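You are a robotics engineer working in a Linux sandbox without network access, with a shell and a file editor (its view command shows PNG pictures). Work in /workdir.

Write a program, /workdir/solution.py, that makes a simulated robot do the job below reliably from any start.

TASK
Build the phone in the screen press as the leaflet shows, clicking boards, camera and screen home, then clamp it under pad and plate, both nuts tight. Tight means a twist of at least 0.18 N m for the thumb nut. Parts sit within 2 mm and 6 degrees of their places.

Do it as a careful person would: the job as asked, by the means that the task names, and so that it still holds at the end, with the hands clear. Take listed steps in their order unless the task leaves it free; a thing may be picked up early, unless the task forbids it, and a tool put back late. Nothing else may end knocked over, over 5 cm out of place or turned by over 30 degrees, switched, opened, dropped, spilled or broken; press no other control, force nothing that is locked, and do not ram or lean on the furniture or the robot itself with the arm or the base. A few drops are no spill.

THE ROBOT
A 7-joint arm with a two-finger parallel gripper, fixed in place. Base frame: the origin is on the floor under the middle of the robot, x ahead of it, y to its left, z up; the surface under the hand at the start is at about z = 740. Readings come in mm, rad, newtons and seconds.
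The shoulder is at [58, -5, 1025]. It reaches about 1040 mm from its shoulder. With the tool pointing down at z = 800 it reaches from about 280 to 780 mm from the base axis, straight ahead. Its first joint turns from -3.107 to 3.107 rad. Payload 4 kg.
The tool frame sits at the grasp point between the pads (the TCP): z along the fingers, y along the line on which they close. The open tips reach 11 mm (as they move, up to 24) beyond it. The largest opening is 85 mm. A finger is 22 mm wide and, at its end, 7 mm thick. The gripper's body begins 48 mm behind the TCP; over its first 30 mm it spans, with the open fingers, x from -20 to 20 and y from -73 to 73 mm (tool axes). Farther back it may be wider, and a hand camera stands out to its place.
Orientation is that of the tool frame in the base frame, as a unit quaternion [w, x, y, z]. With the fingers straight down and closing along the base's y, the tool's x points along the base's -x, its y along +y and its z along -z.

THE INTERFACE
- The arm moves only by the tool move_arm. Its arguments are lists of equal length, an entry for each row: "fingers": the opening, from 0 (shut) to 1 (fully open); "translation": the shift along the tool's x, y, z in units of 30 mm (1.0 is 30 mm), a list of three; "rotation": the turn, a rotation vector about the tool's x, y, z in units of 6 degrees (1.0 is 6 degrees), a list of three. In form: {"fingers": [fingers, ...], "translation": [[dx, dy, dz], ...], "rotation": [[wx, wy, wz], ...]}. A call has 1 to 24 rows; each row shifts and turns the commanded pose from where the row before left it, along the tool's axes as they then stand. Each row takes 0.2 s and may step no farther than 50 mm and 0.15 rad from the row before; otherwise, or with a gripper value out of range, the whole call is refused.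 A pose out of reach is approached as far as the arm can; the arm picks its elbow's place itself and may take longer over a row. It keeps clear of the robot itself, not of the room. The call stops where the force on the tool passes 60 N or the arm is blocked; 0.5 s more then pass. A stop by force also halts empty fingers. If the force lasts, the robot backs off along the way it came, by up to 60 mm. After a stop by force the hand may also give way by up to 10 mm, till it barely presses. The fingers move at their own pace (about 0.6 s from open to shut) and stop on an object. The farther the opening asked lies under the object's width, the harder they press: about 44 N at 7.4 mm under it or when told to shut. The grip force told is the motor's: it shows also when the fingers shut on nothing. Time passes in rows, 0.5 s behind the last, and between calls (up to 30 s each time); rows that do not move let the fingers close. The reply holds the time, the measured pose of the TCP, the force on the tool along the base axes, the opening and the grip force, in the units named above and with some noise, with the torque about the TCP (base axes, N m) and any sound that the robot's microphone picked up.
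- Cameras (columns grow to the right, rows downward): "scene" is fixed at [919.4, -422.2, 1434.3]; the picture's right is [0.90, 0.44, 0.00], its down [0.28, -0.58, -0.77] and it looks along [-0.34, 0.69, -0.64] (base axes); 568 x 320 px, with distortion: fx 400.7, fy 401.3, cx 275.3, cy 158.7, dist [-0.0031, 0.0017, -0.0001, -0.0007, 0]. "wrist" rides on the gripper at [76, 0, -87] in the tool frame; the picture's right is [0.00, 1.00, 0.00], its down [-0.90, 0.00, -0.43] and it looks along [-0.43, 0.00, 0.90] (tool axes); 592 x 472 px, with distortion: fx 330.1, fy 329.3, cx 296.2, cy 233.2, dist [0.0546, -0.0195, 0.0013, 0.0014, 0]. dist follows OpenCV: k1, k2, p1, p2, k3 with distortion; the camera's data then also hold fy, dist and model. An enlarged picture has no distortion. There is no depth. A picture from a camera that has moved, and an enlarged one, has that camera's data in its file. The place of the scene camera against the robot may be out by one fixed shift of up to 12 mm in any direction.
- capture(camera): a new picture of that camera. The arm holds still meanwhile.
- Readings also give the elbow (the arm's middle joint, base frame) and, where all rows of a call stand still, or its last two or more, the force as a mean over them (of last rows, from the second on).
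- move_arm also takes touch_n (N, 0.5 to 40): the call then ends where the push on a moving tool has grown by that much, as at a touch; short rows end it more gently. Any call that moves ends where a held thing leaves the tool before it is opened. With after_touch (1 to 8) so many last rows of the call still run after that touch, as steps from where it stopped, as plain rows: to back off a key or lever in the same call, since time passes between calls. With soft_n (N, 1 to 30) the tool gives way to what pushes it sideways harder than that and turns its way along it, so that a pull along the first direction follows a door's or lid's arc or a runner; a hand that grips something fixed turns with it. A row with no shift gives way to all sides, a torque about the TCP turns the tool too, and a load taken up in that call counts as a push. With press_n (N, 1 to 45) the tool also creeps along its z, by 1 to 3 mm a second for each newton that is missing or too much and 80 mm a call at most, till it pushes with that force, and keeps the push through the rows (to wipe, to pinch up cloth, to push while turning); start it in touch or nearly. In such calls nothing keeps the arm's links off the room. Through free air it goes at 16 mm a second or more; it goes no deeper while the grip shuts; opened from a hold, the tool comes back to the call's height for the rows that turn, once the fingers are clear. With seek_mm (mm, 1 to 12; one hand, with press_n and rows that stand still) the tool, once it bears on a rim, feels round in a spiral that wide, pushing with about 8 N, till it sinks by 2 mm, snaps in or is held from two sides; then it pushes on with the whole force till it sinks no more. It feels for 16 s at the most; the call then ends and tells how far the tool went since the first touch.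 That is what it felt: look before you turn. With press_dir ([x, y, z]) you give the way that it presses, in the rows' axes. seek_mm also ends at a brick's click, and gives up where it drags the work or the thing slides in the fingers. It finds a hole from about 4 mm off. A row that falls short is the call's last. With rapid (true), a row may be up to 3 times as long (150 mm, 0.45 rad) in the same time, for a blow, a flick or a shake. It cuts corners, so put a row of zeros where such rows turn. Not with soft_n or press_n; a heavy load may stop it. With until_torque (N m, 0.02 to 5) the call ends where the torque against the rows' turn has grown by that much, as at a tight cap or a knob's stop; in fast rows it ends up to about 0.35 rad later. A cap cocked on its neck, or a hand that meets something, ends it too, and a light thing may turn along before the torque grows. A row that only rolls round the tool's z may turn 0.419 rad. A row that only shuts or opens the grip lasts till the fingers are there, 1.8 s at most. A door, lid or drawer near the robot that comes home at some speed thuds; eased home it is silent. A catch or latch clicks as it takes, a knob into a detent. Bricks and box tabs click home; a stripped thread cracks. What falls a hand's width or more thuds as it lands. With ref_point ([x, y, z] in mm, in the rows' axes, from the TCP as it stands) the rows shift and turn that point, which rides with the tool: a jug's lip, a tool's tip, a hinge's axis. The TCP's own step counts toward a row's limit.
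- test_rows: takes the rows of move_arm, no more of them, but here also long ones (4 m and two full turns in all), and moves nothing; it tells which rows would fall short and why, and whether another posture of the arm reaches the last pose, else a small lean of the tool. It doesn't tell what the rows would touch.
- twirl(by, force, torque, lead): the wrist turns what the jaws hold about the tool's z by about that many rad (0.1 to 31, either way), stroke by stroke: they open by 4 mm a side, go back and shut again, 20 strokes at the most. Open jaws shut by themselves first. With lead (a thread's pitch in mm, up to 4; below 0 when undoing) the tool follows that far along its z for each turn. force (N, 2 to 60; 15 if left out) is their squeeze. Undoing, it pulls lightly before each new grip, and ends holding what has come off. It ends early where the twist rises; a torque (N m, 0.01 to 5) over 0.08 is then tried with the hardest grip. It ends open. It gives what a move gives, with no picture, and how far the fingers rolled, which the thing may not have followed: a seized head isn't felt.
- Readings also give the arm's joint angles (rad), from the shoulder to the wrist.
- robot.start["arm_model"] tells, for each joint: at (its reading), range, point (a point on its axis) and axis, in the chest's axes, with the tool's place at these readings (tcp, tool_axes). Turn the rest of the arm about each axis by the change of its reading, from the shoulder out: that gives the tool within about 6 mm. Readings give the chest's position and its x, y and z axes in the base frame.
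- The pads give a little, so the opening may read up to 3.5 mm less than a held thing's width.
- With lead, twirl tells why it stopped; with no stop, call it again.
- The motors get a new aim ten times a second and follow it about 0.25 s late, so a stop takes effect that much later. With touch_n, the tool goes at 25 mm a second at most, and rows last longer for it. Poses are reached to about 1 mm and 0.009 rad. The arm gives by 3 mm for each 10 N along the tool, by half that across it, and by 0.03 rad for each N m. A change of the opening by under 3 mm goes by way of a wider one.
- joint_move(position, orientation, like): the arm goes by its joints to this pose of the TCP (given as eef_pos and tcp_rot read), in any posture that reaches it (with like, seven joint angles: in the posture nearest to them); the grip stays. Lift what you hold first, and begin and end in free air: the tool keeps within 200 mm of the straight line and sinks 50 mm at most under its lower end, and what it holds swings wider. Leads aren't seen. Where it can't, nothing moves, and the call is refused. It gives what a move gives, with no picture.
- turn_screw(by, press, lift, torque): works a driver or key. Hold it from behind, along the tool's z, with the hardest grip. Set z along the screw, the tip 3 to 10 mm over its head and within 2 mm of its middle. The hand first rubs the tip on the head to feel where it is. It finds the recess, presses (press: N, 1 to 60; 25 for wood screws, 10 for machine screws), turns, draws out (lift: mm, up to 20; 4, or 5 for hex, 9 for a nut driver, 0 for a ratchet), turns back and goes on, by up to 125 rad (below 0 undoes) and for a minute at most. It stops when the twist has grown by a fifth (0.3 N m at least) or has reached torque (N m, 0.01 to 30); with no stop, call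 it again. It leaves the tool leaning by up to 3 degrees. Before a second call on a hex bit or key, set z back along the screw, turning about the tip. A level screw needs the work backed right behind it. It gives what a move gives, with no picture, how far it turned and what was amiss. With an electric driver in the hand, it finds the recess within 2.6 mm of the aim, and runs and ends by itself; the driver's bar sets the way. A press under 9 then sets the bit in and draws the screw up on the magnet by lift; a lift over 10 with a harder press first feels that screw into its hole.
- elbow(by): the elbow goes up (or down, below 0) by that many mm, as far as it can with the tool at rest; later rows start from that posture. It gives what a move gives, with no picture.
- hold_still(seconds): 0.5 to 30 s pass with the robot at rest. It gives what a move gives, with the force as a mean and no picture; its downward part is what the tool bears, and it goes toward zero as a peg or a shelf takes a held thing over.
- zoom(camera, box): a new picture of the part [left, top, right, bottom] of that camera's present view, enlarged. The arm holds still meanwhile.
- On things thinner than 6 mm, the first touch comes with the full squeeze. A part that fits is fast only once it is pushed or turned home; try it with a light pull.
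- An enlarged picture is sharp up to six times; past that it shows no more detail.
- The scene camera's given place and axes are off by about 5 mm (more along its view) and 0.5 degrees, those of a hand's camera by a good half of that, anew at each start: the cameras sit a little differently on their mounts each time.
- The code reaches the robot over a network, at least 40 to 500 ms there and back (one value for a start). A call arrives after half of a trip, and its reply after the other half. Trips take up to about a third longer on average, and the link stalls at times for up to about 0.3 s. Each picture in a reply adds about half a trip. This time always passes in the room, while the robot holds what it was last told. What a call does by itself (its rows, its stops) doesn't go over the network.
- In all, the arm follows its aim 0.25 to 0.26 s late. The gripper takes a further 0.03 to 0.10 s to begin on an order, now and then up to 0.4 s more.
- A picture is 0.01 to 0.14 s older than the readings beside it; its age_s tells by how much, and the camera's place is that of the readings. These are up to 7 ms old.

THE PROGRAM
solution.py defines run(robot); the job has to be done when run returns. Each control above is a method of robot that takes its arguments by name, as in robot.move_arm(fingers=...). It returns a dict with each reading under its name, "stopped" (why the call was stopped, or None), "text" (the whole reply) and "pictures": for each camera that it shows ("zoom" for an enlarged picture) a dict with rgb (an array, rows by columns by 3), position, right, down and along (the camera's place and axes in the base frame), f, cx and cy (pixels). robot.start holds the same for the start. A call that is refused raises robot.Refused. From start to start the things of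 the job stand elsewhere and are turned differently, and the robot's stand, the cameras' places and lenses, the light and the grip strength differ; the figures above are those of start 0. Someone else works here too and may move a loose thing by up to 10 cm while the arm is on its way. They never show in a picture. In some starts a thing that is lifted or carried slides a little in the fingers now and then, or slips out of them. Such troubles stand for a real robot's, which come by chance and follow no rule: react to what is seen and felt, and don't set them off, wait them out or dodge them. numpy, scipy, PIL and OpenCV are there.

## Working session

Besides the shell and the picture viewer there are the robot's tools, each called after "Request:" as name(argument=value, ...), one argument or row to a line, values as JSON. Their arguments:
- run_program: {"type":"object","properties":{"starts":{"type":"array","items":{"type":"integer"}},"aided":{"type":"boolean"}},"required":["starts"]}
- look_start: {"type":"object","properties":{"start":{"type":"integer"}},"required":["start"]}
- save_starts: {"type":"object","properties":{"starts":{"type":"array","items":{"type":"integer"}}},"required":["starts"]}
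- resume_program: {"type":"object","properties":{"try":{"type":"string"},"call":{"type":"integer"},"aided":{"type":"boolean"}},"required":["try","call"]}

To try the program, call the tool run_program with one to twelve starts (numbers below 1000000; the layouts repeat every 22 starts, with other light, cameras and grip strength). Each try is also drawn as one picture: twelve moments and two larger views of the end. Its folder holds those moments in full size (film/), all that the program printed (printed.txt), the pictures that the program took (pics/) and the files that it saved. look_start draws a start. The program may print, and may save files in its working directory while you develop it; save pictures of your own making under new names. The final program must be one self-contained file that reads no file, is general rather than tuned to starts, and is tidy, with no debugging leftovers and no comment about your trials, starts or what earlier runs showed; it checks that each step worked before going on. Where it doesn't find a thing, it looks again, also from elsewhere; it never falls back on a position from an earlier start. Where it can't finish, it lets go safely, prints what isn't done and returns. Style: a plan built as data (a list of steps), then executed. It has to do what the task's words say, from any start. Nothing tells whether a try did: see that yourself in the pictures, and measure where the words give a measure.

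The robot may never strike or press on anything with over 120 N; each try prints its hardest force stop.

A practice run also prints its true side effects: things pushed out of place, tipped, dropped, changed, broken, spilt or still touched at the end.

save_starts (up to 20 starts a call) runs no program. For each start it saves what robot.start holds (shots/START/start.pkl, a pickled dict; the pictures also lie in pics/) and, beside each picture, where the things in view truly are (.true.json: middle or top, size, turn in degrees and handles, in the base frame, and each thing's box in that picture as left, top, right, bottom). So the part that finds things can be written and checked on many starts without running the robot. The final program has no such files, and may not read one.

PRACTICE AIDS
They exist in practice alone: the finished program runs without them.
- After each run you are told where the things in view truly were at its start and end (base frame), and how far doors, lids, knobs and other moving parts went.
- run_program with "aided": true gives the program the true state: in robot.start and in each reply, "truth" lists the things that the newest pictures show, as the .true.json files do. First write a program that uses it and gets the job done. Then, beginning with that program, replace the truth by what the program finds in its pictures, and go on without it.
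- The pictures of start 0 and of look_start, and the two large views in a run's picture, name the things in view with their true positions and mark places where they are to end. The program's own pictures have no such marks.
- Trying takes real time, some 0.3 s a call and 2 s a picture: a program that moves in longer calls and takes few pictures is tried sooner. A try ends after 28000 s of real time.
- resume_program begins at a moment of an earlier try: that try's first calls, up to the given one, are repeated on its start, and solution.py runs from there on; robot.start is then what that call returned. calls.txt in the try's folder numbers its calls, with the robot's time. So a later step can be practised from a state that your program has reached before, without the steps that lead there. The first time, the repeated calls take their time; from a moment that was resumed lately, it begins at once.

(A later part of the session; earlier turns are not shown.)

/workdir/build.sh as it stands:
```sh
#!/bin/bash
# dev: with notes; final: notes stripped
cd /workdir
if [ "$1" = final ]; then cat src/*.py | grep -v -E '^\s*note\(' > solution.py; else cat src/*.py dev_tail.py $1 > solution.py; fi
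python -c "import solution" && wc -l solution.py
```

```bash
cd /workdir && cp /tmp/R.pkl /tmp/Rt.pkl; export OMP_NUM_THREADS=1 OPENBLAS_NUM_THREADS=1; time python t_ident.py 11
```

```text
119 charging board side 0 29 q 0.34
48 charging board side 0 21 q 0.28
174 charging board side 0 6 q 0.36
47 charging board side 0 43 q 0.39
133 charging board side 0 1 q 0.37
99 charging board side 1 14 q 0.87
161 charging board side 1 2 q 0.83
14 card reader side 0 3 q 0.38
34 card reader side 0 7 q 0.45
67 card reader side 1 4 q 0.73
134 card reader side 1 51 q 0.63
176 card reader side 0 4 q 0.25
133 card reader side 1 2 q 0.7
17 card reader side 1 12 q 0.81
141 camera side 0 62 q 0.32
42 camera side 0 2 q 0.27
137 camera side 0 5 q 0.28
142 motor side 0 6 q 0.25
15 motor side 0 17 q 0.48
91 motor side 0 2 q 0.26
143 motor side 0 6 q 0.26
170 motor side 0 7 q 0.28
92 motor side 0 4 q 0.27
27 speaker side 0 58 q 0.27
61 speaker side 1 15 q 0.64
169 speaker side 1 13 q 0.74
119 speaker side 0 49 q 0.28
45 speaker side 1 50 q 0.7
168 battery side 0 1 q 0.31
94 battery side 0 16 q 0.3
167 battery side 0 1 q 0.28
1 battery side 0 15 q 0.34
112 battery side 0 37 q 0.33
53 screen side 0 35 q 0.29
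70 screen side 0 43 q 0.3
0 screen side 0 6 q 0.53
112 screen side 0 37 q 0.29
73 screen side 0 51 q 0.48
52 screen side 0 21 q 0.55
69 screen side 0 45 q 0.27
129 screen side 0 20 q 0.57
88 time 10.1 15.75271201133728
real	7m27.535s
user	14m44.421s
sys	0m1.457s
```

```bash
cd /workdir && ./build.sh && export OMP_NUM_THREADS=1 OPENBLAS_NUM_THREADS=1 && timeout 500 python t_fake.py 2>&1 | tail -20; wc -l src/*.py; ls
```

```text
2322 solution.py
undefined set()
unused {'seat', 'run_down', '__getattr__', 'tighten', '__str__', '_'}
unknown attrs {'DRUMS', 'RIMS'}
   147 src/10_geometry.py
   294 src/20_arm.py
   289 src/30_models.py
   460 src/40_vision.py
   167 src/50_bench.py
   230 src/60_finder.py
   340 src/70_hands.py
   363 src/80_job.py
  2290 total
base_explore.py
build.sh
cal0.py
cases.pkl
corr0.npy
dev_base.py
dev_collect.py
dev_exp.py
dev_survey.py
dev_tail.py
droplib.py
ed.py
fits.pkl
lay.py
montage.py
o1.py
o2.py
o3.py
o4.py
offl.py
offlib.py
pics
runs
shots
show.sh
solution.py
src
src_v1
src_v2
src_v3
start0
sum.sh
t1.py
t10.py
t11.py
t12.py
t13.py
t14.py
t15.py
t2.py
t3.py
t4.py
t5.py
t6.py
t7.py
t8.py
t9.py
t_abs.py
t_abs2.py
t_back.py
t_bad.py
t_cal.py
t_case.py
t_dbg.py
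t_drop.py
t_fake.py
t_ident.py
t_loc.py
t_look.py
t_mv.py
t_pad.py
t_show.py
t_side.py
t_true.py
v
x_drop.py
x_pop.py
x_tight.py
```

```bash
cd /workdir && cat src/60_finder.py
```

```text
# ------------------------------------------------------------------- finding

# Where the camera stands and what it looks at, in the job board's frame. The last two show the leaflet.
SURVEY = [((-430, 0, 450), (-230, 0, 0)), ((-170, 0, 450), (30, 0, 0)), ((90, -20, 450), (290, 0, 0)),
          ((-80, 0, 450), (-280, 0, 0)), ((330, -40, 450), (130, 0, 0)),
          ((280, -110, 450), (-20, 240, 100)), ((170, -110, 450), (-20, 240, 100))]
SEARCH_AREA = (470, 270)
SURE, CLEAR = 0.3, 0.6


def facing_away(pose):
    """The level pose of the press or board that has its y away from the robot."""
    return level_pose(place_of(pose), yaw_of(pose) + 180 * (pose[:3, 1] @ flat(place_of(pose)) < 0))


def fit_level(model, pose, views, window):
    return fit(model, pose, views, window, 0.01, 0.01)


class Finder:
    """Finds things and keeps the bench up to date."""

    def __init__(self, robot, arm, bench, eyes):
        self.robot, self.arm, self.bench, self.eyes = robot, arm, bench, eyes

    def press_sightings(self):
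        """Where the press seems to be: in the scene picture, then in pictures from above."""
        frames = [turn(Z, heading) @ shift(z=NOMINAL_TABLE) for heading in (20, 60, -20, -60, 100, -100)]
        from_above = (self.eyes.overview(*carry(frame, [(560, 130, 460), (560, -80, 0)])) for frame in frames)
        for view in itertools.chain([View(self.robot.capture(camera="scene")["pictures"]["scene"])], from_above):
            score, pose = scan(MODELS["press"], [view], shift(400, 0, NOMINAL_TABLE + BOARD_THICKNESS), 650, 1)[0]
            if score > 0.55:
                yield facing_away(pose)

    def survey(self):
        """Find press, job board and leaflet; gives pictures of the whole bench."""
        bench, eyes = self.bench, self.eyes
        self.arm.set_gap(FULL_GAP)
        for guess in self.press_sightings():
            views = [eyes.overview(*carry(guess @ inverse(PRESS_ON_BOARD), station)) for station in SURVEY]
            eyes.gains = white_balance(views)
            for view in views:
                view.correct(eyes.mount, eyes.gains)
            pose, quality = best_of(locate(MODELS["press"], [views[1], views[k]], guess, 45) for k in (4, 6))
            note('press', desc(pose), 'q', quality, 'gains', eyes.gains)
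            if quality > SURE:
                break
        else:
            raise Trouble("the press is nowhere to be seen")
        bench.press.pose = facing_away(pose)
        bench.board = bench.press.pose @ inverse(PRESS_ON_BOARD)
        points = textured_points(*views[-2:])
        points = points[(points[:, 2] > pose[2, 3] + 25) & (np.linalg.norm(points - place_of(pose), axis=1) < 600)]
        anywhere_behind = bench.board @ shift(0, 160, 0) @ turn(X, 60) @ shift(y=LEAFLET[1] / 2), (330, LEAFLET[1] / 2)
        bench.leaflet = leaning_sheet(points, bench.board[2, 3]) or anywhere_behind
        note('leaflet', desc(inverse(bench.board) @ bench.leaflet[0]), bench.leaflet[1])
        return views[:-2]

    def feel_press(self):
        """The height of the press's top, by touch."""
        arm, press = self.arm, self.bench.press
        arm.set_gap(0)
        heights = []
        for x in (-25, 25):
            start = 18 if not heights else heights[0] - press.pose[2, 3] - PRESS_TOP + 6
            tool = press.pose @ shift(x, 0, PRESS_TOP + start + tip_depth(0)) @ pointing_down(-90)
            arm.travel(tool, self.bench.relief(), headroom=-10 if heights else 14)
            rest_force = arm.rest_force()
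            if not arm.touch_down(36):
                raise Trouble("the press is not where it was seen")
            arm.bear(3, rest_force)
            heights.append(arm.tip()[2])
            arm.back_off(6)
        arm.rise(50)
        note('touch', np.array(heights))
        return np.mean(heights) if np.ptp(heights) < 1.5 else min(heights)

    def get_bearings(self):
        """Survey the bench, calibrate the hand camera on the press and look at every thing."""
        bench, eyes, press = self.bench, self.eyes, self.bench.press
        survey = self.survey()
        views = [view for aside in (-90, 0, 90) for view in eyes.look(carry(press.pose, Z * PRESS_TOP), 100, aside)]
        press.pose[2, 3] = self.feel_press() - PRESS_TOP
        press.pose, eyes.mount = calibrate(press.model, press.pose, views)
        quality = fit_level(press.model, press.pose, views, 1)[1]
        note('press', desc(press.pose), 'q', quality, 'mount', place_of(eyes.mount), np.degrees(rotation_vector(eyes.mount)))
        if quality < 1.6 * SURE:
            eyes.mount = np.eye(4)
            raise Trouble("the hand camera could not be calibrated")
        for view in survey:
            view.correct(eyes.mount, eyes.gains)
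        board = press.pose @ inverse(PRESS_ON_BOARD)
        starts = [(board, 4)] + [(pose, 14) for _, pose in scan(MODELS["board"], survey, board, 120, 2)]
        board, quality = best_of(fit_level(MODELS["board"], pose, survey, window) for pose, window in starts)
        bench.board = facing_away(board)
        note('board', desc(inverse(press.pose) @ bench.board), 'q', quality)
        missing = [thing for thing in bench.things.values()
                   if thing is not press and not self.try_guesses(thing, self.first_guesses(thing, survey))]
        for thing in missing:
            self.search(thing)

    def first_guesses(self, thing, survey):
        """What looks like the thing in the survey; for one too small for that, its block on the job board."""
        board, guesses = self.bench.board, []
        if thing.model.radius > 16:
            guesses += [pose for _, pose in scan(thing.model, survey, board @ shift(z=8), SEARCH_AREA, 6, 2.0)]
        if thing.name in BLOCKS:
            (x, y), _, height = BLOCKS[thing.name]
            guesses.insert(min(len(guesses), 2), board @ shift(x, y, BOARD_THICKNESS + height))
        return guesses

    def try_guesses(self, thing, guesses, reach=18):
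        """Look closely at one guess after the other until the thing is seen."""
        for guess in guesses:
            under_leaflet = Relief(0, [self.bench.leaflet]).heights(place_of(guess)[None])[0] > guess[2, 3] + 15
            if not under_leaflet and not self.taken(thing, guess) and self.inspect(thing, guess, reach):
                return True
        return False

    def taken(self, thing, pose):
        """Whether another thing is known to be just there."""
        return any(np.linalg.norm(other.middle - thing.model.middle(pose)) < 14
                   for other in self.bench.known(thing) if other.model is thing.model)

    def identify(self, thing, views, guess, reach):
        """How the thing lies in those pictures: pose, quality and the side that is up."""
        face, *others = thing.sides
        pose, quality = locate(face, views, guess, reach)
        if quality < CLEAR and not isinstance(face, Nut):
            pose, quality = best_of([(pose, quality), rummage(face, views, pose if quality > SURE else guess, reach)])
        if thing.tumbled and others:
            quality *= shows_marks(face, pose, views)
            if quality < 0.5:
                support = self.bench.relief(thing)
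                other = best_of((*rummage(side, views, guess, reach, support), side) for side in others)
                if other[1] > CLEAR:
                    return other
        return pose, quality, face

    def inspect(self, thing, guess, reach, aside=0.0):
        """Look closely; if the thing is there, note how it lies."""
        radius = thing.sides[0].radius
        try:
            views = self.eyes.look(thing.model.middle(guess), radius + reach + 2, aside)
        except Trouble:
            return False
        results = [(*self.identify(thing, views, guess, reach), views)]
        cover = [other for other in self.bench.higher(thing, results[0][0] if results[0][1] > SURE else guess)
                 if np.linalg.norm(other.middle - place_of(guess)) < radius + other.model.radius]
        if cover:
            views = [view.without(cover) for view in views]
            results.append((*self.identify(thing, views, guess, reach), views))
        pose, quality, side, views = best_of(results)
        note('  look', thing.name, 'q', quality, against_truth(replace(thing, model=side), pose), 'side' * thing.sides.index(side))
        if quality < SURE or self.taken(thing, pose):
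            return False
        thing.model, thing.pose, thing.grounded = side, pose, False
        thing.tumbled &= not thing.face_up or quality < CLEAR
        self.ground(thing, views, quality)
        return True

    def ground(self, thing, views, quality):
        """Set the pose level on what is under the thing, if the pictures agree."""
        level = level_pose(place_of(thing.pose), yaw_of(thing.pose))
        under = self.bench.relief(thing, *self.bench.higher(thing, thing.pose))
        heights = under.heights(carry(level, thing.model.hull(5) * 0.7))
        heights = np.unique(heights[abs(heights - level[2, 3]) < 6].round(2))
        if tilt_of(thing.pose) < 12 and 0 < len(heights) < 5:
            pose, level_quality = best_of(fit_level(thing.model, shift(z=z - level[2, 3]) @ level, views, 1.5)
                                          for z in heights)
            note('       level q', level_quality, 'dz', pose[2, 3] - level[2, 3], 'tilt', tilt_of(thing.pose), against_truth(thing, pose))
            close = tilt_of(thing.pose) < 4 and abs(pose[2, 3] - level[2, 3]) < 1.6
            if level_quality > (0.5 if close else 0.85) * quality:
                thing.pose, thing.grounded = pose, True

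    def comb(self, thing, point):
        """Search the surroundings of a point."""
        try:
            views = self.eyes.look(point, 120 + thing.model.radius)
        except Trouble:
            return False
        relief = self.bench.relief(thing)
        results = []
        for model, height in itertools.product(thing.sides[:1 + thing.tumbled], (8, BOARD_THICKNESS + PRESS_TOP + 4)):
            frame = level_pose((*point[:2], self.bench.board[2, 3] + height), yaw_of(self.bench.board))
            for score, guess in scan(model, views, frame, 125, 8, 1.5):
                if abs(relief.heights(place_of(guess)[None], 8)[0] - guess[2, 3]) < 22:
                    pose, quality = (guess, 1.0) if isinstance(model, Nut) else locate(model, views, guess, 10)
                    plain = model is not thing.sides[0]
                    results.append((quality * score * (0.3 + 0.4 * credit(model, pose, views, relief) if plain else 1), pose))
        note('  comb', thing.name, [(round(q, 2), place_of(p).round()) for q, p in sorted(results, key=lambda r: -r[0])[:4]])
        return self.try_guesses(thing, [pose for _, pose in sorted(results, key=lambda result: -result[0])[:4]])

    def search(self, thing):
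        """Look where the thing was last seen, then round there, then all over the bench; tells whether it was found."""
        board = self.bench.board
        places = [carry(board, (x, y, BOARD_THICKNESS)) for x in (-360, -180, 0, 180, 360) for y in (-110, 90)]
        if thing.pose is not None:
            last = thing.pose
            if self.inspect(thing, last, 10 if thing.grounded else 25) or self.inspect(thing, last, 25, 70):
                return True
            places = [place_of(last)] + sorted(places, key=lambda place: np.linalg.norm(place - place_of(last)))
        return any(self.comb(thing, place) for place in places)

    def find(self, thing):
        if not self.search(thing):
            thing.tumbled = True
            raise Trouble(f"the {thing.name} is nowhere to be seen")

    def review(self):
        """Measure the press and the housing anew; gives pictures of them."""
        bench, press = self.bench, self.bench.press
        before, inside = press.pose, [thing for thing in bench.known(press) if thing.fitted]
        for aside in (0, 60, 0):
            views = self.eyes.look(carry(press.pose, Z * PRESS_TOP), 80, aside)
            pose, quality = fit_level(press.model, press.pose, [view.without(inside) for view in views], 4)
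            note('  review press q', quality, difference(press.pose, pose) * (1, 1, 1, 57, 57, 57))
            if quality > 0.8 * SURE:
                break
            if aside:
                self.find(press)
                press.pose = facing_away(shift(z=before[2, 3] - press.pose[2, 3]) @ press.pose)
        else:
            raise Trouble("the press cannot be made out")
        press.pose = pose
        for thing in inside:
            thing.pose = pose @ inverse(before) @ thing.pose
        return views
```

```bash
cd /workdir && cat src/40_vision.py
```

```text
# -------------------------------------------------------------------- vision

# Hue with its tolerance (degrees), then the ranges of saturation and value.
COLOURS = {
    "blue": (203, 14, (0.4, 9), (0.15, 9)),
    "navy": (226, 14, (0.25, 9), (0.15, 9)),
    "lilac": (225, 25, (0.13, 0.6), (0.3, 9)),
    "green": (140, 32, (0.3, 9), (0.1, 9)),
    "mint": (135, 45, (0.09, 0.5), (0.3, 9)),
    "lime": (78, 14, (0.45, 9), (0.25, 9)),
    "yellow": (51, 11, (0.45, 9), (0.3, 9)),
    "straw": (45, 18, (0.15, 9), (0.3, 9)),
    "gold": (43, 13, (0.27, 9), (0.15, 9)),
    "brass": (95, 68, (0.2, 9), (0.07, 9)),
    "orange": (29, 11, (0.4, 9), (0.3, 9)),
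    "peach": (32, 18, (0.22, 0.75), (0.3, 9)),
    "red": (0, 18, (0.35, 9), (0.2, 9)),
    "pink": (0, 25, (0.15, 0.6), (0.3, 9)),
    "black": (0, 180, (-9, 9), (-9, 0.3)),
    "slate": (0, 180, (-9, 0.48), (-9, 0.55)),
    "pale": (0, 180, (-9, 0.27), (0.33, 9)),
}


def ramp(values, low, high, softness):
    return np.clip(0.5 + np.minimum(values - low, high - values) / softness, 0, 1)


def likeness(hsv, colour):
    hue, spread, saturations, values = COLOURS[colour]
    return (ramp(abs(wrap(hsv[..., 0] - hue)), -99, spread + (spread == 180) * 99, 10)
            * ramp(hsv[..., 1], *saturations, 0.12) * ramp(hsv[..., 2], *values, 0.16))


class View:
    """A picture with its camera, and with the parts of it that are hidden."""

    def __init__(self, picture, mount=np.eye(4), gains=np.ones(3)):
        self.raw = picture["rgb"]
        self.focal = np.array([picture["f"], picture.get("fy", picture["f"])])
        self.centre = np.array([picture["cx"], picture["cy"]])
        self.distortion = np.array(picture.get("dist", np.zeros(5)), float)
        self.told = shift(*picture["position"])
        axes = np.array([picture["right"], picture["down"], picture["along"]]).T
        self.told[:3, :3] = Rotation.from_matrix(axes).as_matrix()
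        self.open = np.ones(self.raw.shape[:2], np.float32)
        self.open[[0, -1]] = self.open[:, [0, -1]] = 0
        self.correct(mount, gains)

    def correct(self, mount, gains):
        """Allow for the way the camera sits on its mount and for its colour cast."""
        self.pose = self.told @ mount
        self.rgb = (self.raw * gains / 255).astype(np.float32)
        self.hsv = cv2.cvtColor(self.rgb, cv2.COLOR_RGB2HSV)
        self.maps = {}

    @property
    def eye(self):
        return self.pose[:3, 3]

    def project(self, points):
        local = (points - self.eye) @ self.pose[:3, :3]
        x, y = (local[..., k] / np.maximum(local[..., 2], 1.0) for k in (0, 1))
        k1, k2, p1, p2, _ = self.distortion
        r2 = np.minimum(x * x + y * y, 2.0)
        radial = 1 + r2 * (k1 + r2 * k2)
        bent = np.stack([x * radial + 2 * p1 * x * y + p2 * (r2 + 2 * x * x),
                         y * radial + 2 * p2 * x * y + p1 * (r2 + 2 * y * y)], axis=-1)
        return bent * self.focal + self.centre

    def rays(self, pixels):
        bent = ((np.asarray(pixels, float) - self.centre) / self.focal).reshape(-1, 1, 2)
        straight = cv2.undistortPoints(bent, np.eye(3), self.distortion).reshape(-1, 2)
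        return unit(np.c_[straight, np.ones(len(straight))] @ self.pose[:3, :3].T)

    def pixel_size(self, point):
        return float((point - self.eye) @ self.pose[:3, 2] / self.focal[0])

    def read(self, image, points):
        pixels = self.project(points).astype(np.float32)
        values = cv2.remap(image, pixels.reshape(len(pixels), -1, 2), None, cv2.INTER_LINEAR)
        return values.reshape(pixels.shape[:-1] + image.shape[2:])

    def colour(self, name):
        if name not in self.maps:
            self.maps[name] = likeness(self.hsv, name).astype(np.float32)
        return self.maps[name]

    def hide(self, pose, box, margin=0.8):
        """Blank out a box that stands between the camera and the work."""
        points = carry(pose, corners(*((low - margin, high + margin) for low, high in box)))
        outline = cv2.convexHull(np.clip(self.project(points), -9e3, 9e3).round().astype(np.int32))
        cv2.fillConvexPoly(self.open, outline, 0.0)

    def without(self, things):
        """The same picture with those things blanked out."""
        other = copy.copy(self)
        other.open = self.open.copy()
        for thing in things:
            x, y, z = thing.model.size
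            other.hide(thing.pose, ((-x / 2, x / 2), (-y / 2, y / 2), (z / 2, z)), 0.3)
        return other


def crossing(origins, rays):
    """The point nearest to all of the rays."""
    across = [np.eye(3) - np.outer(ray, ray) for ray in rays]
    return np.linalg.lstsq(sum(across), sum(a @ o for a, o in zip(across, origins)), rcond=None)[0]


def blend(agreements):
    return np.exp(np.mean([np.log(0.12 + 0.88 * value) for value in agreements], axis=0))


def colour_match(model, pose, view):
    """How well the picture has the model's colours where they belong."""
    if isinstance(model, Nut):
        return float(view.read(view.colour("brass"), carry(pose, circle(8, 11, 16))).mean())
    agreements = []
    for name, wanted, points in model.colours:
        points = carry(pose, points)
        shown = view.read(view.open, points) > 0.9
        if shown.sum() > 2:
            share = view.read(view.colour(name), points)[shown].mean()
            agreements.append(share if wanted else 1 - share)
    return float(blend(agreements)) if agreements else 0.5


def scan(model, views, frame, reach, count, finest=1.0):
    """Level poses within `reach` of the frame whose colours suit the model, best first, with scores."""
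    cell = max(finest, model.radius / 24)
    border = math.ceil(1.15 * (model.radius + 6) / cell) + 1
    nx, ny = np.ceil(np.broadcast_to(reach, 2) / cell).astype(int)
    xs, ys = np.meshgrid(*(np.arange(-n - border, n + border + 1) * cell for n in (nx, ny)))
    ground = carry(frame, np.dstack([xs, ys, np.full(xs.shape, model.size[2])]))
    period = 180 if model.symmetric else 360
    yaws = np.arange(0, 1 if isinstance(model, Nut) else period, np.clip(round(90 * cell / model.radius), 5, 15))
    yaws = wrap(yaws, period)
    scores, weights = np.zeros((len(yaws), 2 * ny + 1, 2 * nx + 1), np.float32), 0.02
    for view in views:
        shown = view.read(view.open, ground)
        layers = [view.read(view.colour(name), ground) for name, _, _ in model.colours]
        layers = [cv2.blur(layer if wanted else 1 - layer, (2, 2), anchor=(0, 0)) * shown + 0.2 * (1 - shown)
                  for layer, (_, wanted, _) in zip(layers, model.colours)]
        weight = (cv2.blur(shown, (border, border)) * unit(view.eye - ground)[..., 2])[border:-border, border:-border] ** 4
        weights = weights + weight
        for score, yaw in zip(scores, yaws):
            agreements = []
            for layer, (_, _, points) in zip(layers, model.colours):
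                cells = np.floor(carry(turn(Z, yaw), points)[:, :2] / cell).astype(int) + border
                agreements.append(sum(layer[j:j + 2 * ny + 1, i:i + 2 * nx + 1] for i, j in cells) / len(cells))
            parallax = np.ones((2 * int(5 / cell) + 1,) * 2) if len(views) > 1 else np.ones((1, 1))
            score += weight * cv2.blur(cv2.dilate(blend(agreements), parallax), parallax.shape)
    scores /= weights
    found = []
    apart = math.ceil(max(model.size[:2].min() / 2, 12 * (len(views) > 1)) / cell)
    for _ in range(count):
        k, j, i = np.unravel_index(scores.argmax(), scores.shape)
        found.append((float(scores[k, j, i]), frame @ level_pose(((i - nx) * cell, (j - ny) * cell, 0), yaws[k])))
        alike = abs(wrap(yaws - yaws[k], period)) < (50 if len(views) == 1 else 360)
        scores[alike, max(j - apart, 0):j + apart + 1, max(i - apart, 0):i + apart + 1] = 0
    return found


def lengthwise(edges):
    return abs(edges["tangent"][:, 0]) > abs(edges["tangent"][:, 1])


def trace_edges(model, pose, view, window):
    """Find the model's edges in the picture, within `window` mm of where they are expected."""
    edges = model.edges_seen_from(carry(inverse(pose), view.eye), window)
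    if not len(edges["point"]):
        return None
    points = carry(pose, edges["point"])
    tangents, normals = (edges[key] @ pose[:3, :3].T for key in ("tangent", "normal"))
    step = max(window / 9, 0.5 * view.pixel_size(place_of(pose)))
    across = np.arange(-math.ceil(window / step) - 2, math.ceil(window / step) + 3) * step
    along = edges["length"][:, None] * np.array([-0.3, 0, 0.3])
    grid = (points[:, None, None] + along[:, :, None, None] * tangents[:, None, None]
            + across[:, None] * normals[:, None, None])
    shown = view.read(view.open, grid)[:, :, 2:-2].min(axis=(1, 2)) > 0.9
    profile = view.read(view.rgb, grid).mean(axis=1) ** 0.7
    slope = profile[:, 2:] - profile[:, :-2]
    strength = np.linalg.norm(slope, axis=2)
    strength[slope.sum(axis=2) * edges["contrast"][:, None] > 0] *= 0.15
    inner = across[1:-1]
    peaks = (strength[:, 1:-1] >= strength[:, :-2]) & (strength[:, 1:-1] >= strength[:, 2:])
    liking = np.sqrt(strength[:, 1:-1]) * np.exp(-0.5 * (inner[1:-1] / (0.75 * max(window, step))) ** 2) * peaks
    best, row = liking.argmax(axis=1) + 1, np.arange(len(points))
    low, peak, high = (strength[row, best + k] for k in (-1, 0, 1))
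    offset = inner[best] + step * np.clip(0.5 * (low - high) / np.minimum(low - 2 * peak + high, -1e-6), -0.5, 0.5)
    planes = unit(np.cross(points + offset[:, None] * normals - view.eye, tangents))
    traced = dict(point=points, plane=planes, miss=((points - view.eye) * planes).sum(axis=1),
                  weight=np.clip((peak * (liking.max(axis=1) > 0) - 0.012) / 0.05, 0, 1), lengthwise=lengthwise(edges))
    return {key: value[shown] for key, value in traced.items()} if shown.any() else None


def trace_all(model, pose, views, window):
    traces = [traced for view in views if (traced := trace_edges(model, pose, view, window))]
    return {key: np.concatenate([one[key] for one in traces]) for key in traces[0]} if traces else None


def quality_of(model, pose, views, tolerance):
    """From 0 to 1: how well the pictures bear out the model's colours and its edges, lengthwise and across."""
    traced = trace_all(model, pose, views, 3 * tolerance)
    if not traced:
        return 0.0
    hits = traced["weight"] * np.exp(-(traced["miss"] / tolerance) ** 2)
    shares = [hits[traced["lengthwise"] == way].sum() / max((traced["lengthwise"] == way).sum(),
                                                            0.2 * (lengthwise(model.edges) == way).sum() * len(views))
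              for way in (True, False)]
    sharpness = 2 * shares[0] * shares[1] / max(sum(shares), 1e-6)
    return float(sharpness * math.sqrt(max(colour_match(model, pose, view) for view in views)))


def motion_rows(traced, pivot):
    return np.c_[traced["plane"], np.cross(traced["point"] - pivot, traced["plane"])]


def robust_step(rows, misses, weights, scale, stiffness, pull):
    """A least-squares step that gives little weight to outliers."""
    step = np.zeros(rows.shape[1])
    for _ in range(4):
        trust = weights / (1 + ((misses + rows @ step) / scale) ** 2) ** 2 / scale ** 2
        normal = (rows * trust[:, None]).T @ rows + np.diag(stiffness)
        step = -np.linalg.solve(normal, rows.T @ (trust * misses) + stiffness * pull)
    return step


def fit(model, start, views, window=3.0, z_slack=5.0, tilt_slack=8.0):
    """Move the model until its edges lie on those in the pictures; gives pose and quality."""
    stiffness = 4 / np.array([5, 5, z_slack, math.radians(tilt_slack), math.radians(tilt_slack), 0.2]) ** 2
    finest = max(0.55, 1.6 * min(view.pixel_size(place_of(start)) for view in views))
    pose = start
    for size in np.r_[window, np.geomspace(max(window, finest), finest, 6), finest]:
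        traced = trace_all(model, pose, views, size)
        if not traced:
            return start, 0.0
        pose = nudged(pose, robust_step(motion_rows(traced, place_of(pose)), traced["miss"], traced["weight"],
                                        size * 0.55, stiffness, difference(start, pose)))
    return pose, quality_of(model, pose, views, 0.6 * finest)


def best_of(results):
    return max(results, key=lambda result: result[1])


def calibrate(model, pose, views):
    """Find how the camera really sits on its mount, from views of a level thing of known height."""
    marks = model.edges["point"][::6]
    sightings = [view.project(carry(locate(model, [view], pose, 22)[0], marks)) for view in views]

    def misses(guess):
        for view in views:
            view.pose = view.told @ shift(*guess[3:6]) @ spin(guess[6:] / 200)
        points = carry(pose @ level_pose((*guess[:2], 0), guess[2]), marks)
        return np.ravel([view.project(points) - seen for view, seen in zip(views, sightings)])

    best = least_squares(misses, np.zeros(9), loss="soft_l1").x
    pose, mount = pose @ level_pose((*best[:2], 0), best[2]), shift(*best[3:6]) @ spin(best[6:] / 200)
    stiffness = 1 / np.array([99, 99, 1e-3, 1e-5, 1e-5, 9, 9, 9, 9, 0.1, 0.1, 0.1]) ** 2
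    for size in (3, 2, 1.5, 1.2, 1, 1, 1):
        rows, traces = [], []
        for view in views:
            view.pose = view.told @ mount
            if traced := trace_edges(model, pose, view, size):
                of_camera = motion_rows(traced, view.eye).reshape(-1, 3) @ view.pose[:3, :3]
                rows.append(np.c_[motion_rows(traced, place_of(pose)), -of_camera.reshape(-1, 6)])
                traces.append(traced)
        step = robust_step(np.vstack(rows), *(np.concatenate([t[key] for t in traces]) for key in ("miss", "weight")),
                           size * 0.5, stiffness, np.zeros(12))
        pose, mount = nudged(pose, step[:6]), mount @ shift(*step[6:9]) @ spin(step[9:])
    return pose, mount


def sightings(model, views, frame, reach):
    """Scored poses, parallel to the frame, that the colours in the pictures suggest."""
    found = [scan(model, [view], frame, reach, 2) for view in views]
    paired = []
    for choice in itertools.product(*found):
        first = choice[0][1]
        if all(abs(wrap(angle_between(first, pose), 180 if model.symmetric else 360)) < 25 for _, pose in choice):
            tops = [carry(pose, Z * model.size[2]) for _, pose in choice]
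            top = crossing([view.eye for view in views], [unit(top - view.eye) for top, view in zip(tops, views)])
            if len(views) > 1 and abs(top[2] - tops[0][2]) < 45:
                paired.append((np.mean([score for score, _ in choice]) + 0.05, shift(*(top - tops[0])) @ first))
    return paired + [one[0] for one in found]


def search_window(model):
    return float(np.clip(model.radius / 7, 2.0, 5.0))


def locate(model, views, guess, reach):
    """The best pose of a more or less level thing within `reach` of the guess, with its quality."""
    if isinstance(model, Nut):
        return locate_nut(model, views, guess, reach)
    starts = [guess] + [pose for _, pose in sightings(model, views, level_pose(place_of(guess), yaw_of(guess)), reach)]
    pose, quality = best_of(fit(model, start, views, search_window(model), 20, 20) for start in starts)
    sight = np.mean([view.eye for view in views], axis=0) - place_of(pose)
    rises = (0, 4, -4, 8, -8) if quality < 0.65 else ()
    starts = [pose] + [level_pose(place_of(pose) + sight * rise / sight[2], yaw_of(pose)) for rise in rises]
    return best_of([(pose, quality)] + [fit(model, start, views, 0.6 * search_window(model), 20, 20) for start in starts])


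def credit(model, pose, views, support):
    """From 0 to 1: whether all the model's colours show; a plain one also has to rest on the support."""
    shares = []
    for name, wanted, points in model.colours:
        points = carry(pose, points)
        shown = [(view, view.read(view.open, points) > 0.9) for view in views]
        seen = [view.read(view.colour(name), points)[part].mean() for view, part in shown if part.mean() > 0.3]
        if wanted and (seen or support):
            shares.append(max(seen, default=0.0))
    if not shares or tilt_of(pose) > (62 if model.size[1] > model.size[2] else 35):
        return 0.0
    if support is None:
        return float(np.clip((sorted(shares)[len(shares) // 5] - 0.1) / 0.4, 0.02, 1))
    gap = support.clearance(carry(pose, model.hull(4)), -1)
    return float(np.clip((min(shares) - 0.45) / 0.35, 0.02, 1) * np.clip(min(gap + 4, 8 - gap) / 2, 0.02, 1))


SLANTS = [turn(Z, heading) @ turn(Y, tilt) @ turn(Z, -heading)
          for tilt, step in ((0, 360), (25, 60), (45, 40)) for heading in range(0, 360, step)]


def rummage(model, views, guess, reach, support=None):
    """A slower search, for a thing that may lie aslant or among clutter; gives pose and quality."""
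    dice, results = np.random.default_rng(0), []

    def consider(start, window):
        pose, quality = fit(model, start, views, window, 20, 20)
        twins = [k for k, (other, _) in enumerate(results)
                 if np.linalg.norm(place_of(other) - place_of(pose)) < 1.5 and angle_between(other, pose) < 4]
        results.append(best_of([(pose, quality * credit(model, pose, views, support))]
                               + [results.pop(k) for k in twins[::-1]]))
        results.sort(key=lambda result: -result[1])

    def jostled(pose):
        sight = unit(views[dice.integers(len(views))].eye - place_of(pose))
        steps = [np.r_[sight * dice.normal(0, 5), 0, 0, 0],
                 np.r_[dice.normal(0, 2 + model.radius / 20, 2), 0, 0, 0, dice.normal(0, 0.1)],
                 np.r_[0, 0, 0, dice.normal(0, 0.2, 2), 0]]
        return nudged(pose, dice.permutation(steps)[:dice.integers(1, 3)].sum(axis=0))

    window, frame = search_window(model), level_pose(place_of(guess), yaw_of(guess))
    consider(guess, window)
    for slants, rounds, enough in ((SLANTS[:1], 40, 0.62), (SLANTS, 80, 0)):
        seen = [one for slant in slants for one in sightings(model, views, frame @ slant, reach)]
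        for _, start in sorted(seen, key=lambda one: -one[0])[:30]:
            consider(start, window)
        for _ in range(rounds):
            if results[0][1] < 0.8:
                consider(jostled(results[int(dice.exponential(1.5)) % len(results)][0]), window * dice.uniform(0.5, 1.2))
        if results[0][1] > enough:
            break
    return results[0]


def shows_marks(model, pose, views):
    """Whether the lines across a part's face show, which its back lacks."""
    traced = trace_all(Model(model.size, model.faces[1:]), pose, views, 1.0)
    hits = (traced["weight"] * np.exp(-(traced["miss"] / 0.4) ** 2))[~traced["lengthwise"]] if traced else ()
    return len(hits) > 0 and np.mean(hits) > 0.2


def shadow(nut, pose, view, scale):
    """The outline that a nut would have in the picture, made smaller by `scale`."""
    mask = np.zeros(view.open[::scale, ::scale].shape, np.uint8)
    for drum in nut.drums():
        pixels = np.clip(view.project(carry(pose, drum)) / scale, -999, 999)
        cv2.fillConvexPoly(mask, cv2.convexHull((pixels * 8).astype(np.int32)), 1, shift=3)
    return mask.astype(np.float32)


def locate_nut(nut, views, guess, reach):
    """Try the nut's outline every way up on the brass in the pictures, then fit its edges."""
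    scale, blobs = 4, []
    for view in views:
        brass = cv2.blur(view.colour("brass") * view.open, (scale, scale))[::scale, ::scale] > 0.5
        count, labels, stats, middles = cv2.connectedComponentsWithStats(
            cv2.morphologyEx(brass.astype(np.uint8), cv2.MORPH_OPEN, np.ones((3, 3))))
        pixel = scale * view.pixel_size(nut.middle(guess))
        away = np.linalg.norm(middles - view.project(nut.middle(guess)) / scale, axis=1) * pixel
        fitting = [k for k in range(1, count) if stats[k, 4] * pixel ** 2 > 150 and away[k] < reach + 12]
        if not fitting:
            return guess, 0.0
        blobs.append((labels == min(fitting, key=away.__getitem__)).astype(np.float32))

    def middle_of(masks):
        moments = [cv2.moments(mask) for mask in masks]
        pixels = [scale * np.array([m["m10"], m["m01"]]) / max(m["m00"], 1) for m in moments]
        return crossing([view.eye for view in views], [view.rays(pixel)[0] for view, pixel in zip(views, pixels)])

    def overlap(pose):
        shares = []
        for view, blob in zip(views, blobs):
            mask = shadow(nut, pose, view, scale) * view.open[::scale, ::scale]
            shares.append((mask * blob).sum() / np.maximum(mask, blob).sum())
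        return max(float(np.mean(shares)), 0.01)

    def placed(tilt, heading):
        pose = shift(*middle) @ turn(Z, heading) @ turn(Y, tilt) @ shift(z=-10)
        return shift(*(middle - middle_of([shadow(nut, pose, view, scale) for view in views]))) @ pose

    middle = middle_of(blobs)
    leaning = [placed(tilt, heading) for tilt in (25, 50, 70, 90, 125) for heading in range(0, 360, 15)]
    starts = [placed(0, 0), placed(180, 0)] + sorted(leaning, key=overlap)[-5:]
    results = [fit(nut, fit(nut, start, views, 2.5, 5, 25)[0], views, 1.2, 5, 25) for start in starts]
    pose, quality = best_of((pose, quality * overlap(pose)) for pose, quality in results)
    return level_pose(place_of(pose), heading_of(pose[:3, 2])) @ turn(Y, tilt_of(pose)), quality / overlap(pose) ** 0.5


def white_balance(views):
    """Gains that make the bench's greys grey."""
    pixels = np.vstack([view.raw[::4, ::4].reshape(-1, 3) for view in views]).astype(float)
    low, high = pixels.min(axis=1), pixels.max(axis=1)
    greys = pixels[(low > 60) & (high < 245) & (low > 0.62 * high)]
    return 1 / np.median(greys / greys.mean(axis=1, keepdims=True), axis=0) if len(greys) > 200 else np.ones(3)


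def textured_points(first, second):
    """Points of print that both pictures show."""
    sift, features = cv2.SIFT_create(contrastThreshold=0.025), []
    for view in (first, second):
        grey = (np.clip(view.rgb.mean(axis=2), 0, 1) * 255).astype(np.uint8)
        keys, descriptors = sift.detectAndCompute(grey, (view.open > 0.9).astype(np.uint8))
        if len(keys) < 2:
            return np.zeros((0, 3))
        features.append((view.rays([key.pt for key in keys]), descriptors))
    points = []
    for best, next_best in cv2.BFMatcher().knnMatch(features[0][1], features[1][1], k=2):
        rays = features[0][0][best.queryIdx], features[1][0][best.trainIdx]
        point = crossing([first.eye, second.eye], rays)
        if best.distance < 0.8 * next_best.distance and np.linalg.norm(np.cross(point - first.eye, rays[0])) < 2:
            points.append(point)
    return np.reshape(points, (-1, 3))


def leaning_sheet(points, table):
    """The leaflet as a box of the relief, wide enough for wherever its edges may be, or None."""
    dice, members = np.random.default_rng(0), np.zeros(0)
    for _ in range(300 if len(points) > 15 else 0):
        a, b, c = dice.choice(points, 3, replace=False)
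        normal = unit(np.cross(b - a, c - a))
        near = points[abs((points - a) @ normal) < 5]
        if 0.15 < abs(normal[2]) < 0.8 and len(near) > len(members):
            members = near
    if len(members) < 15:
        return None
    normal = np.linalg.svd(members - members.mean(axis=0))[2][2]
    normal *= np.sign(normal[2])
    frame = level_pose(members.mean(axis=0), heading_of(normal) + 90) @ spin(X * math.acos(normal[2]))
    left, right = np.percentile(carry(inverse(frame), members)[:, 0], (1, 99))
    width, length = LEAFLET
    foot = (table - frame[2, 3]) / frame[2, 1]
    half_width = max(width - (right - left) / 2, width / 2)
    return frame @ shift((left + right) / 2, foot + length / 2, 4), (half_width, length / 2 + 8)
```

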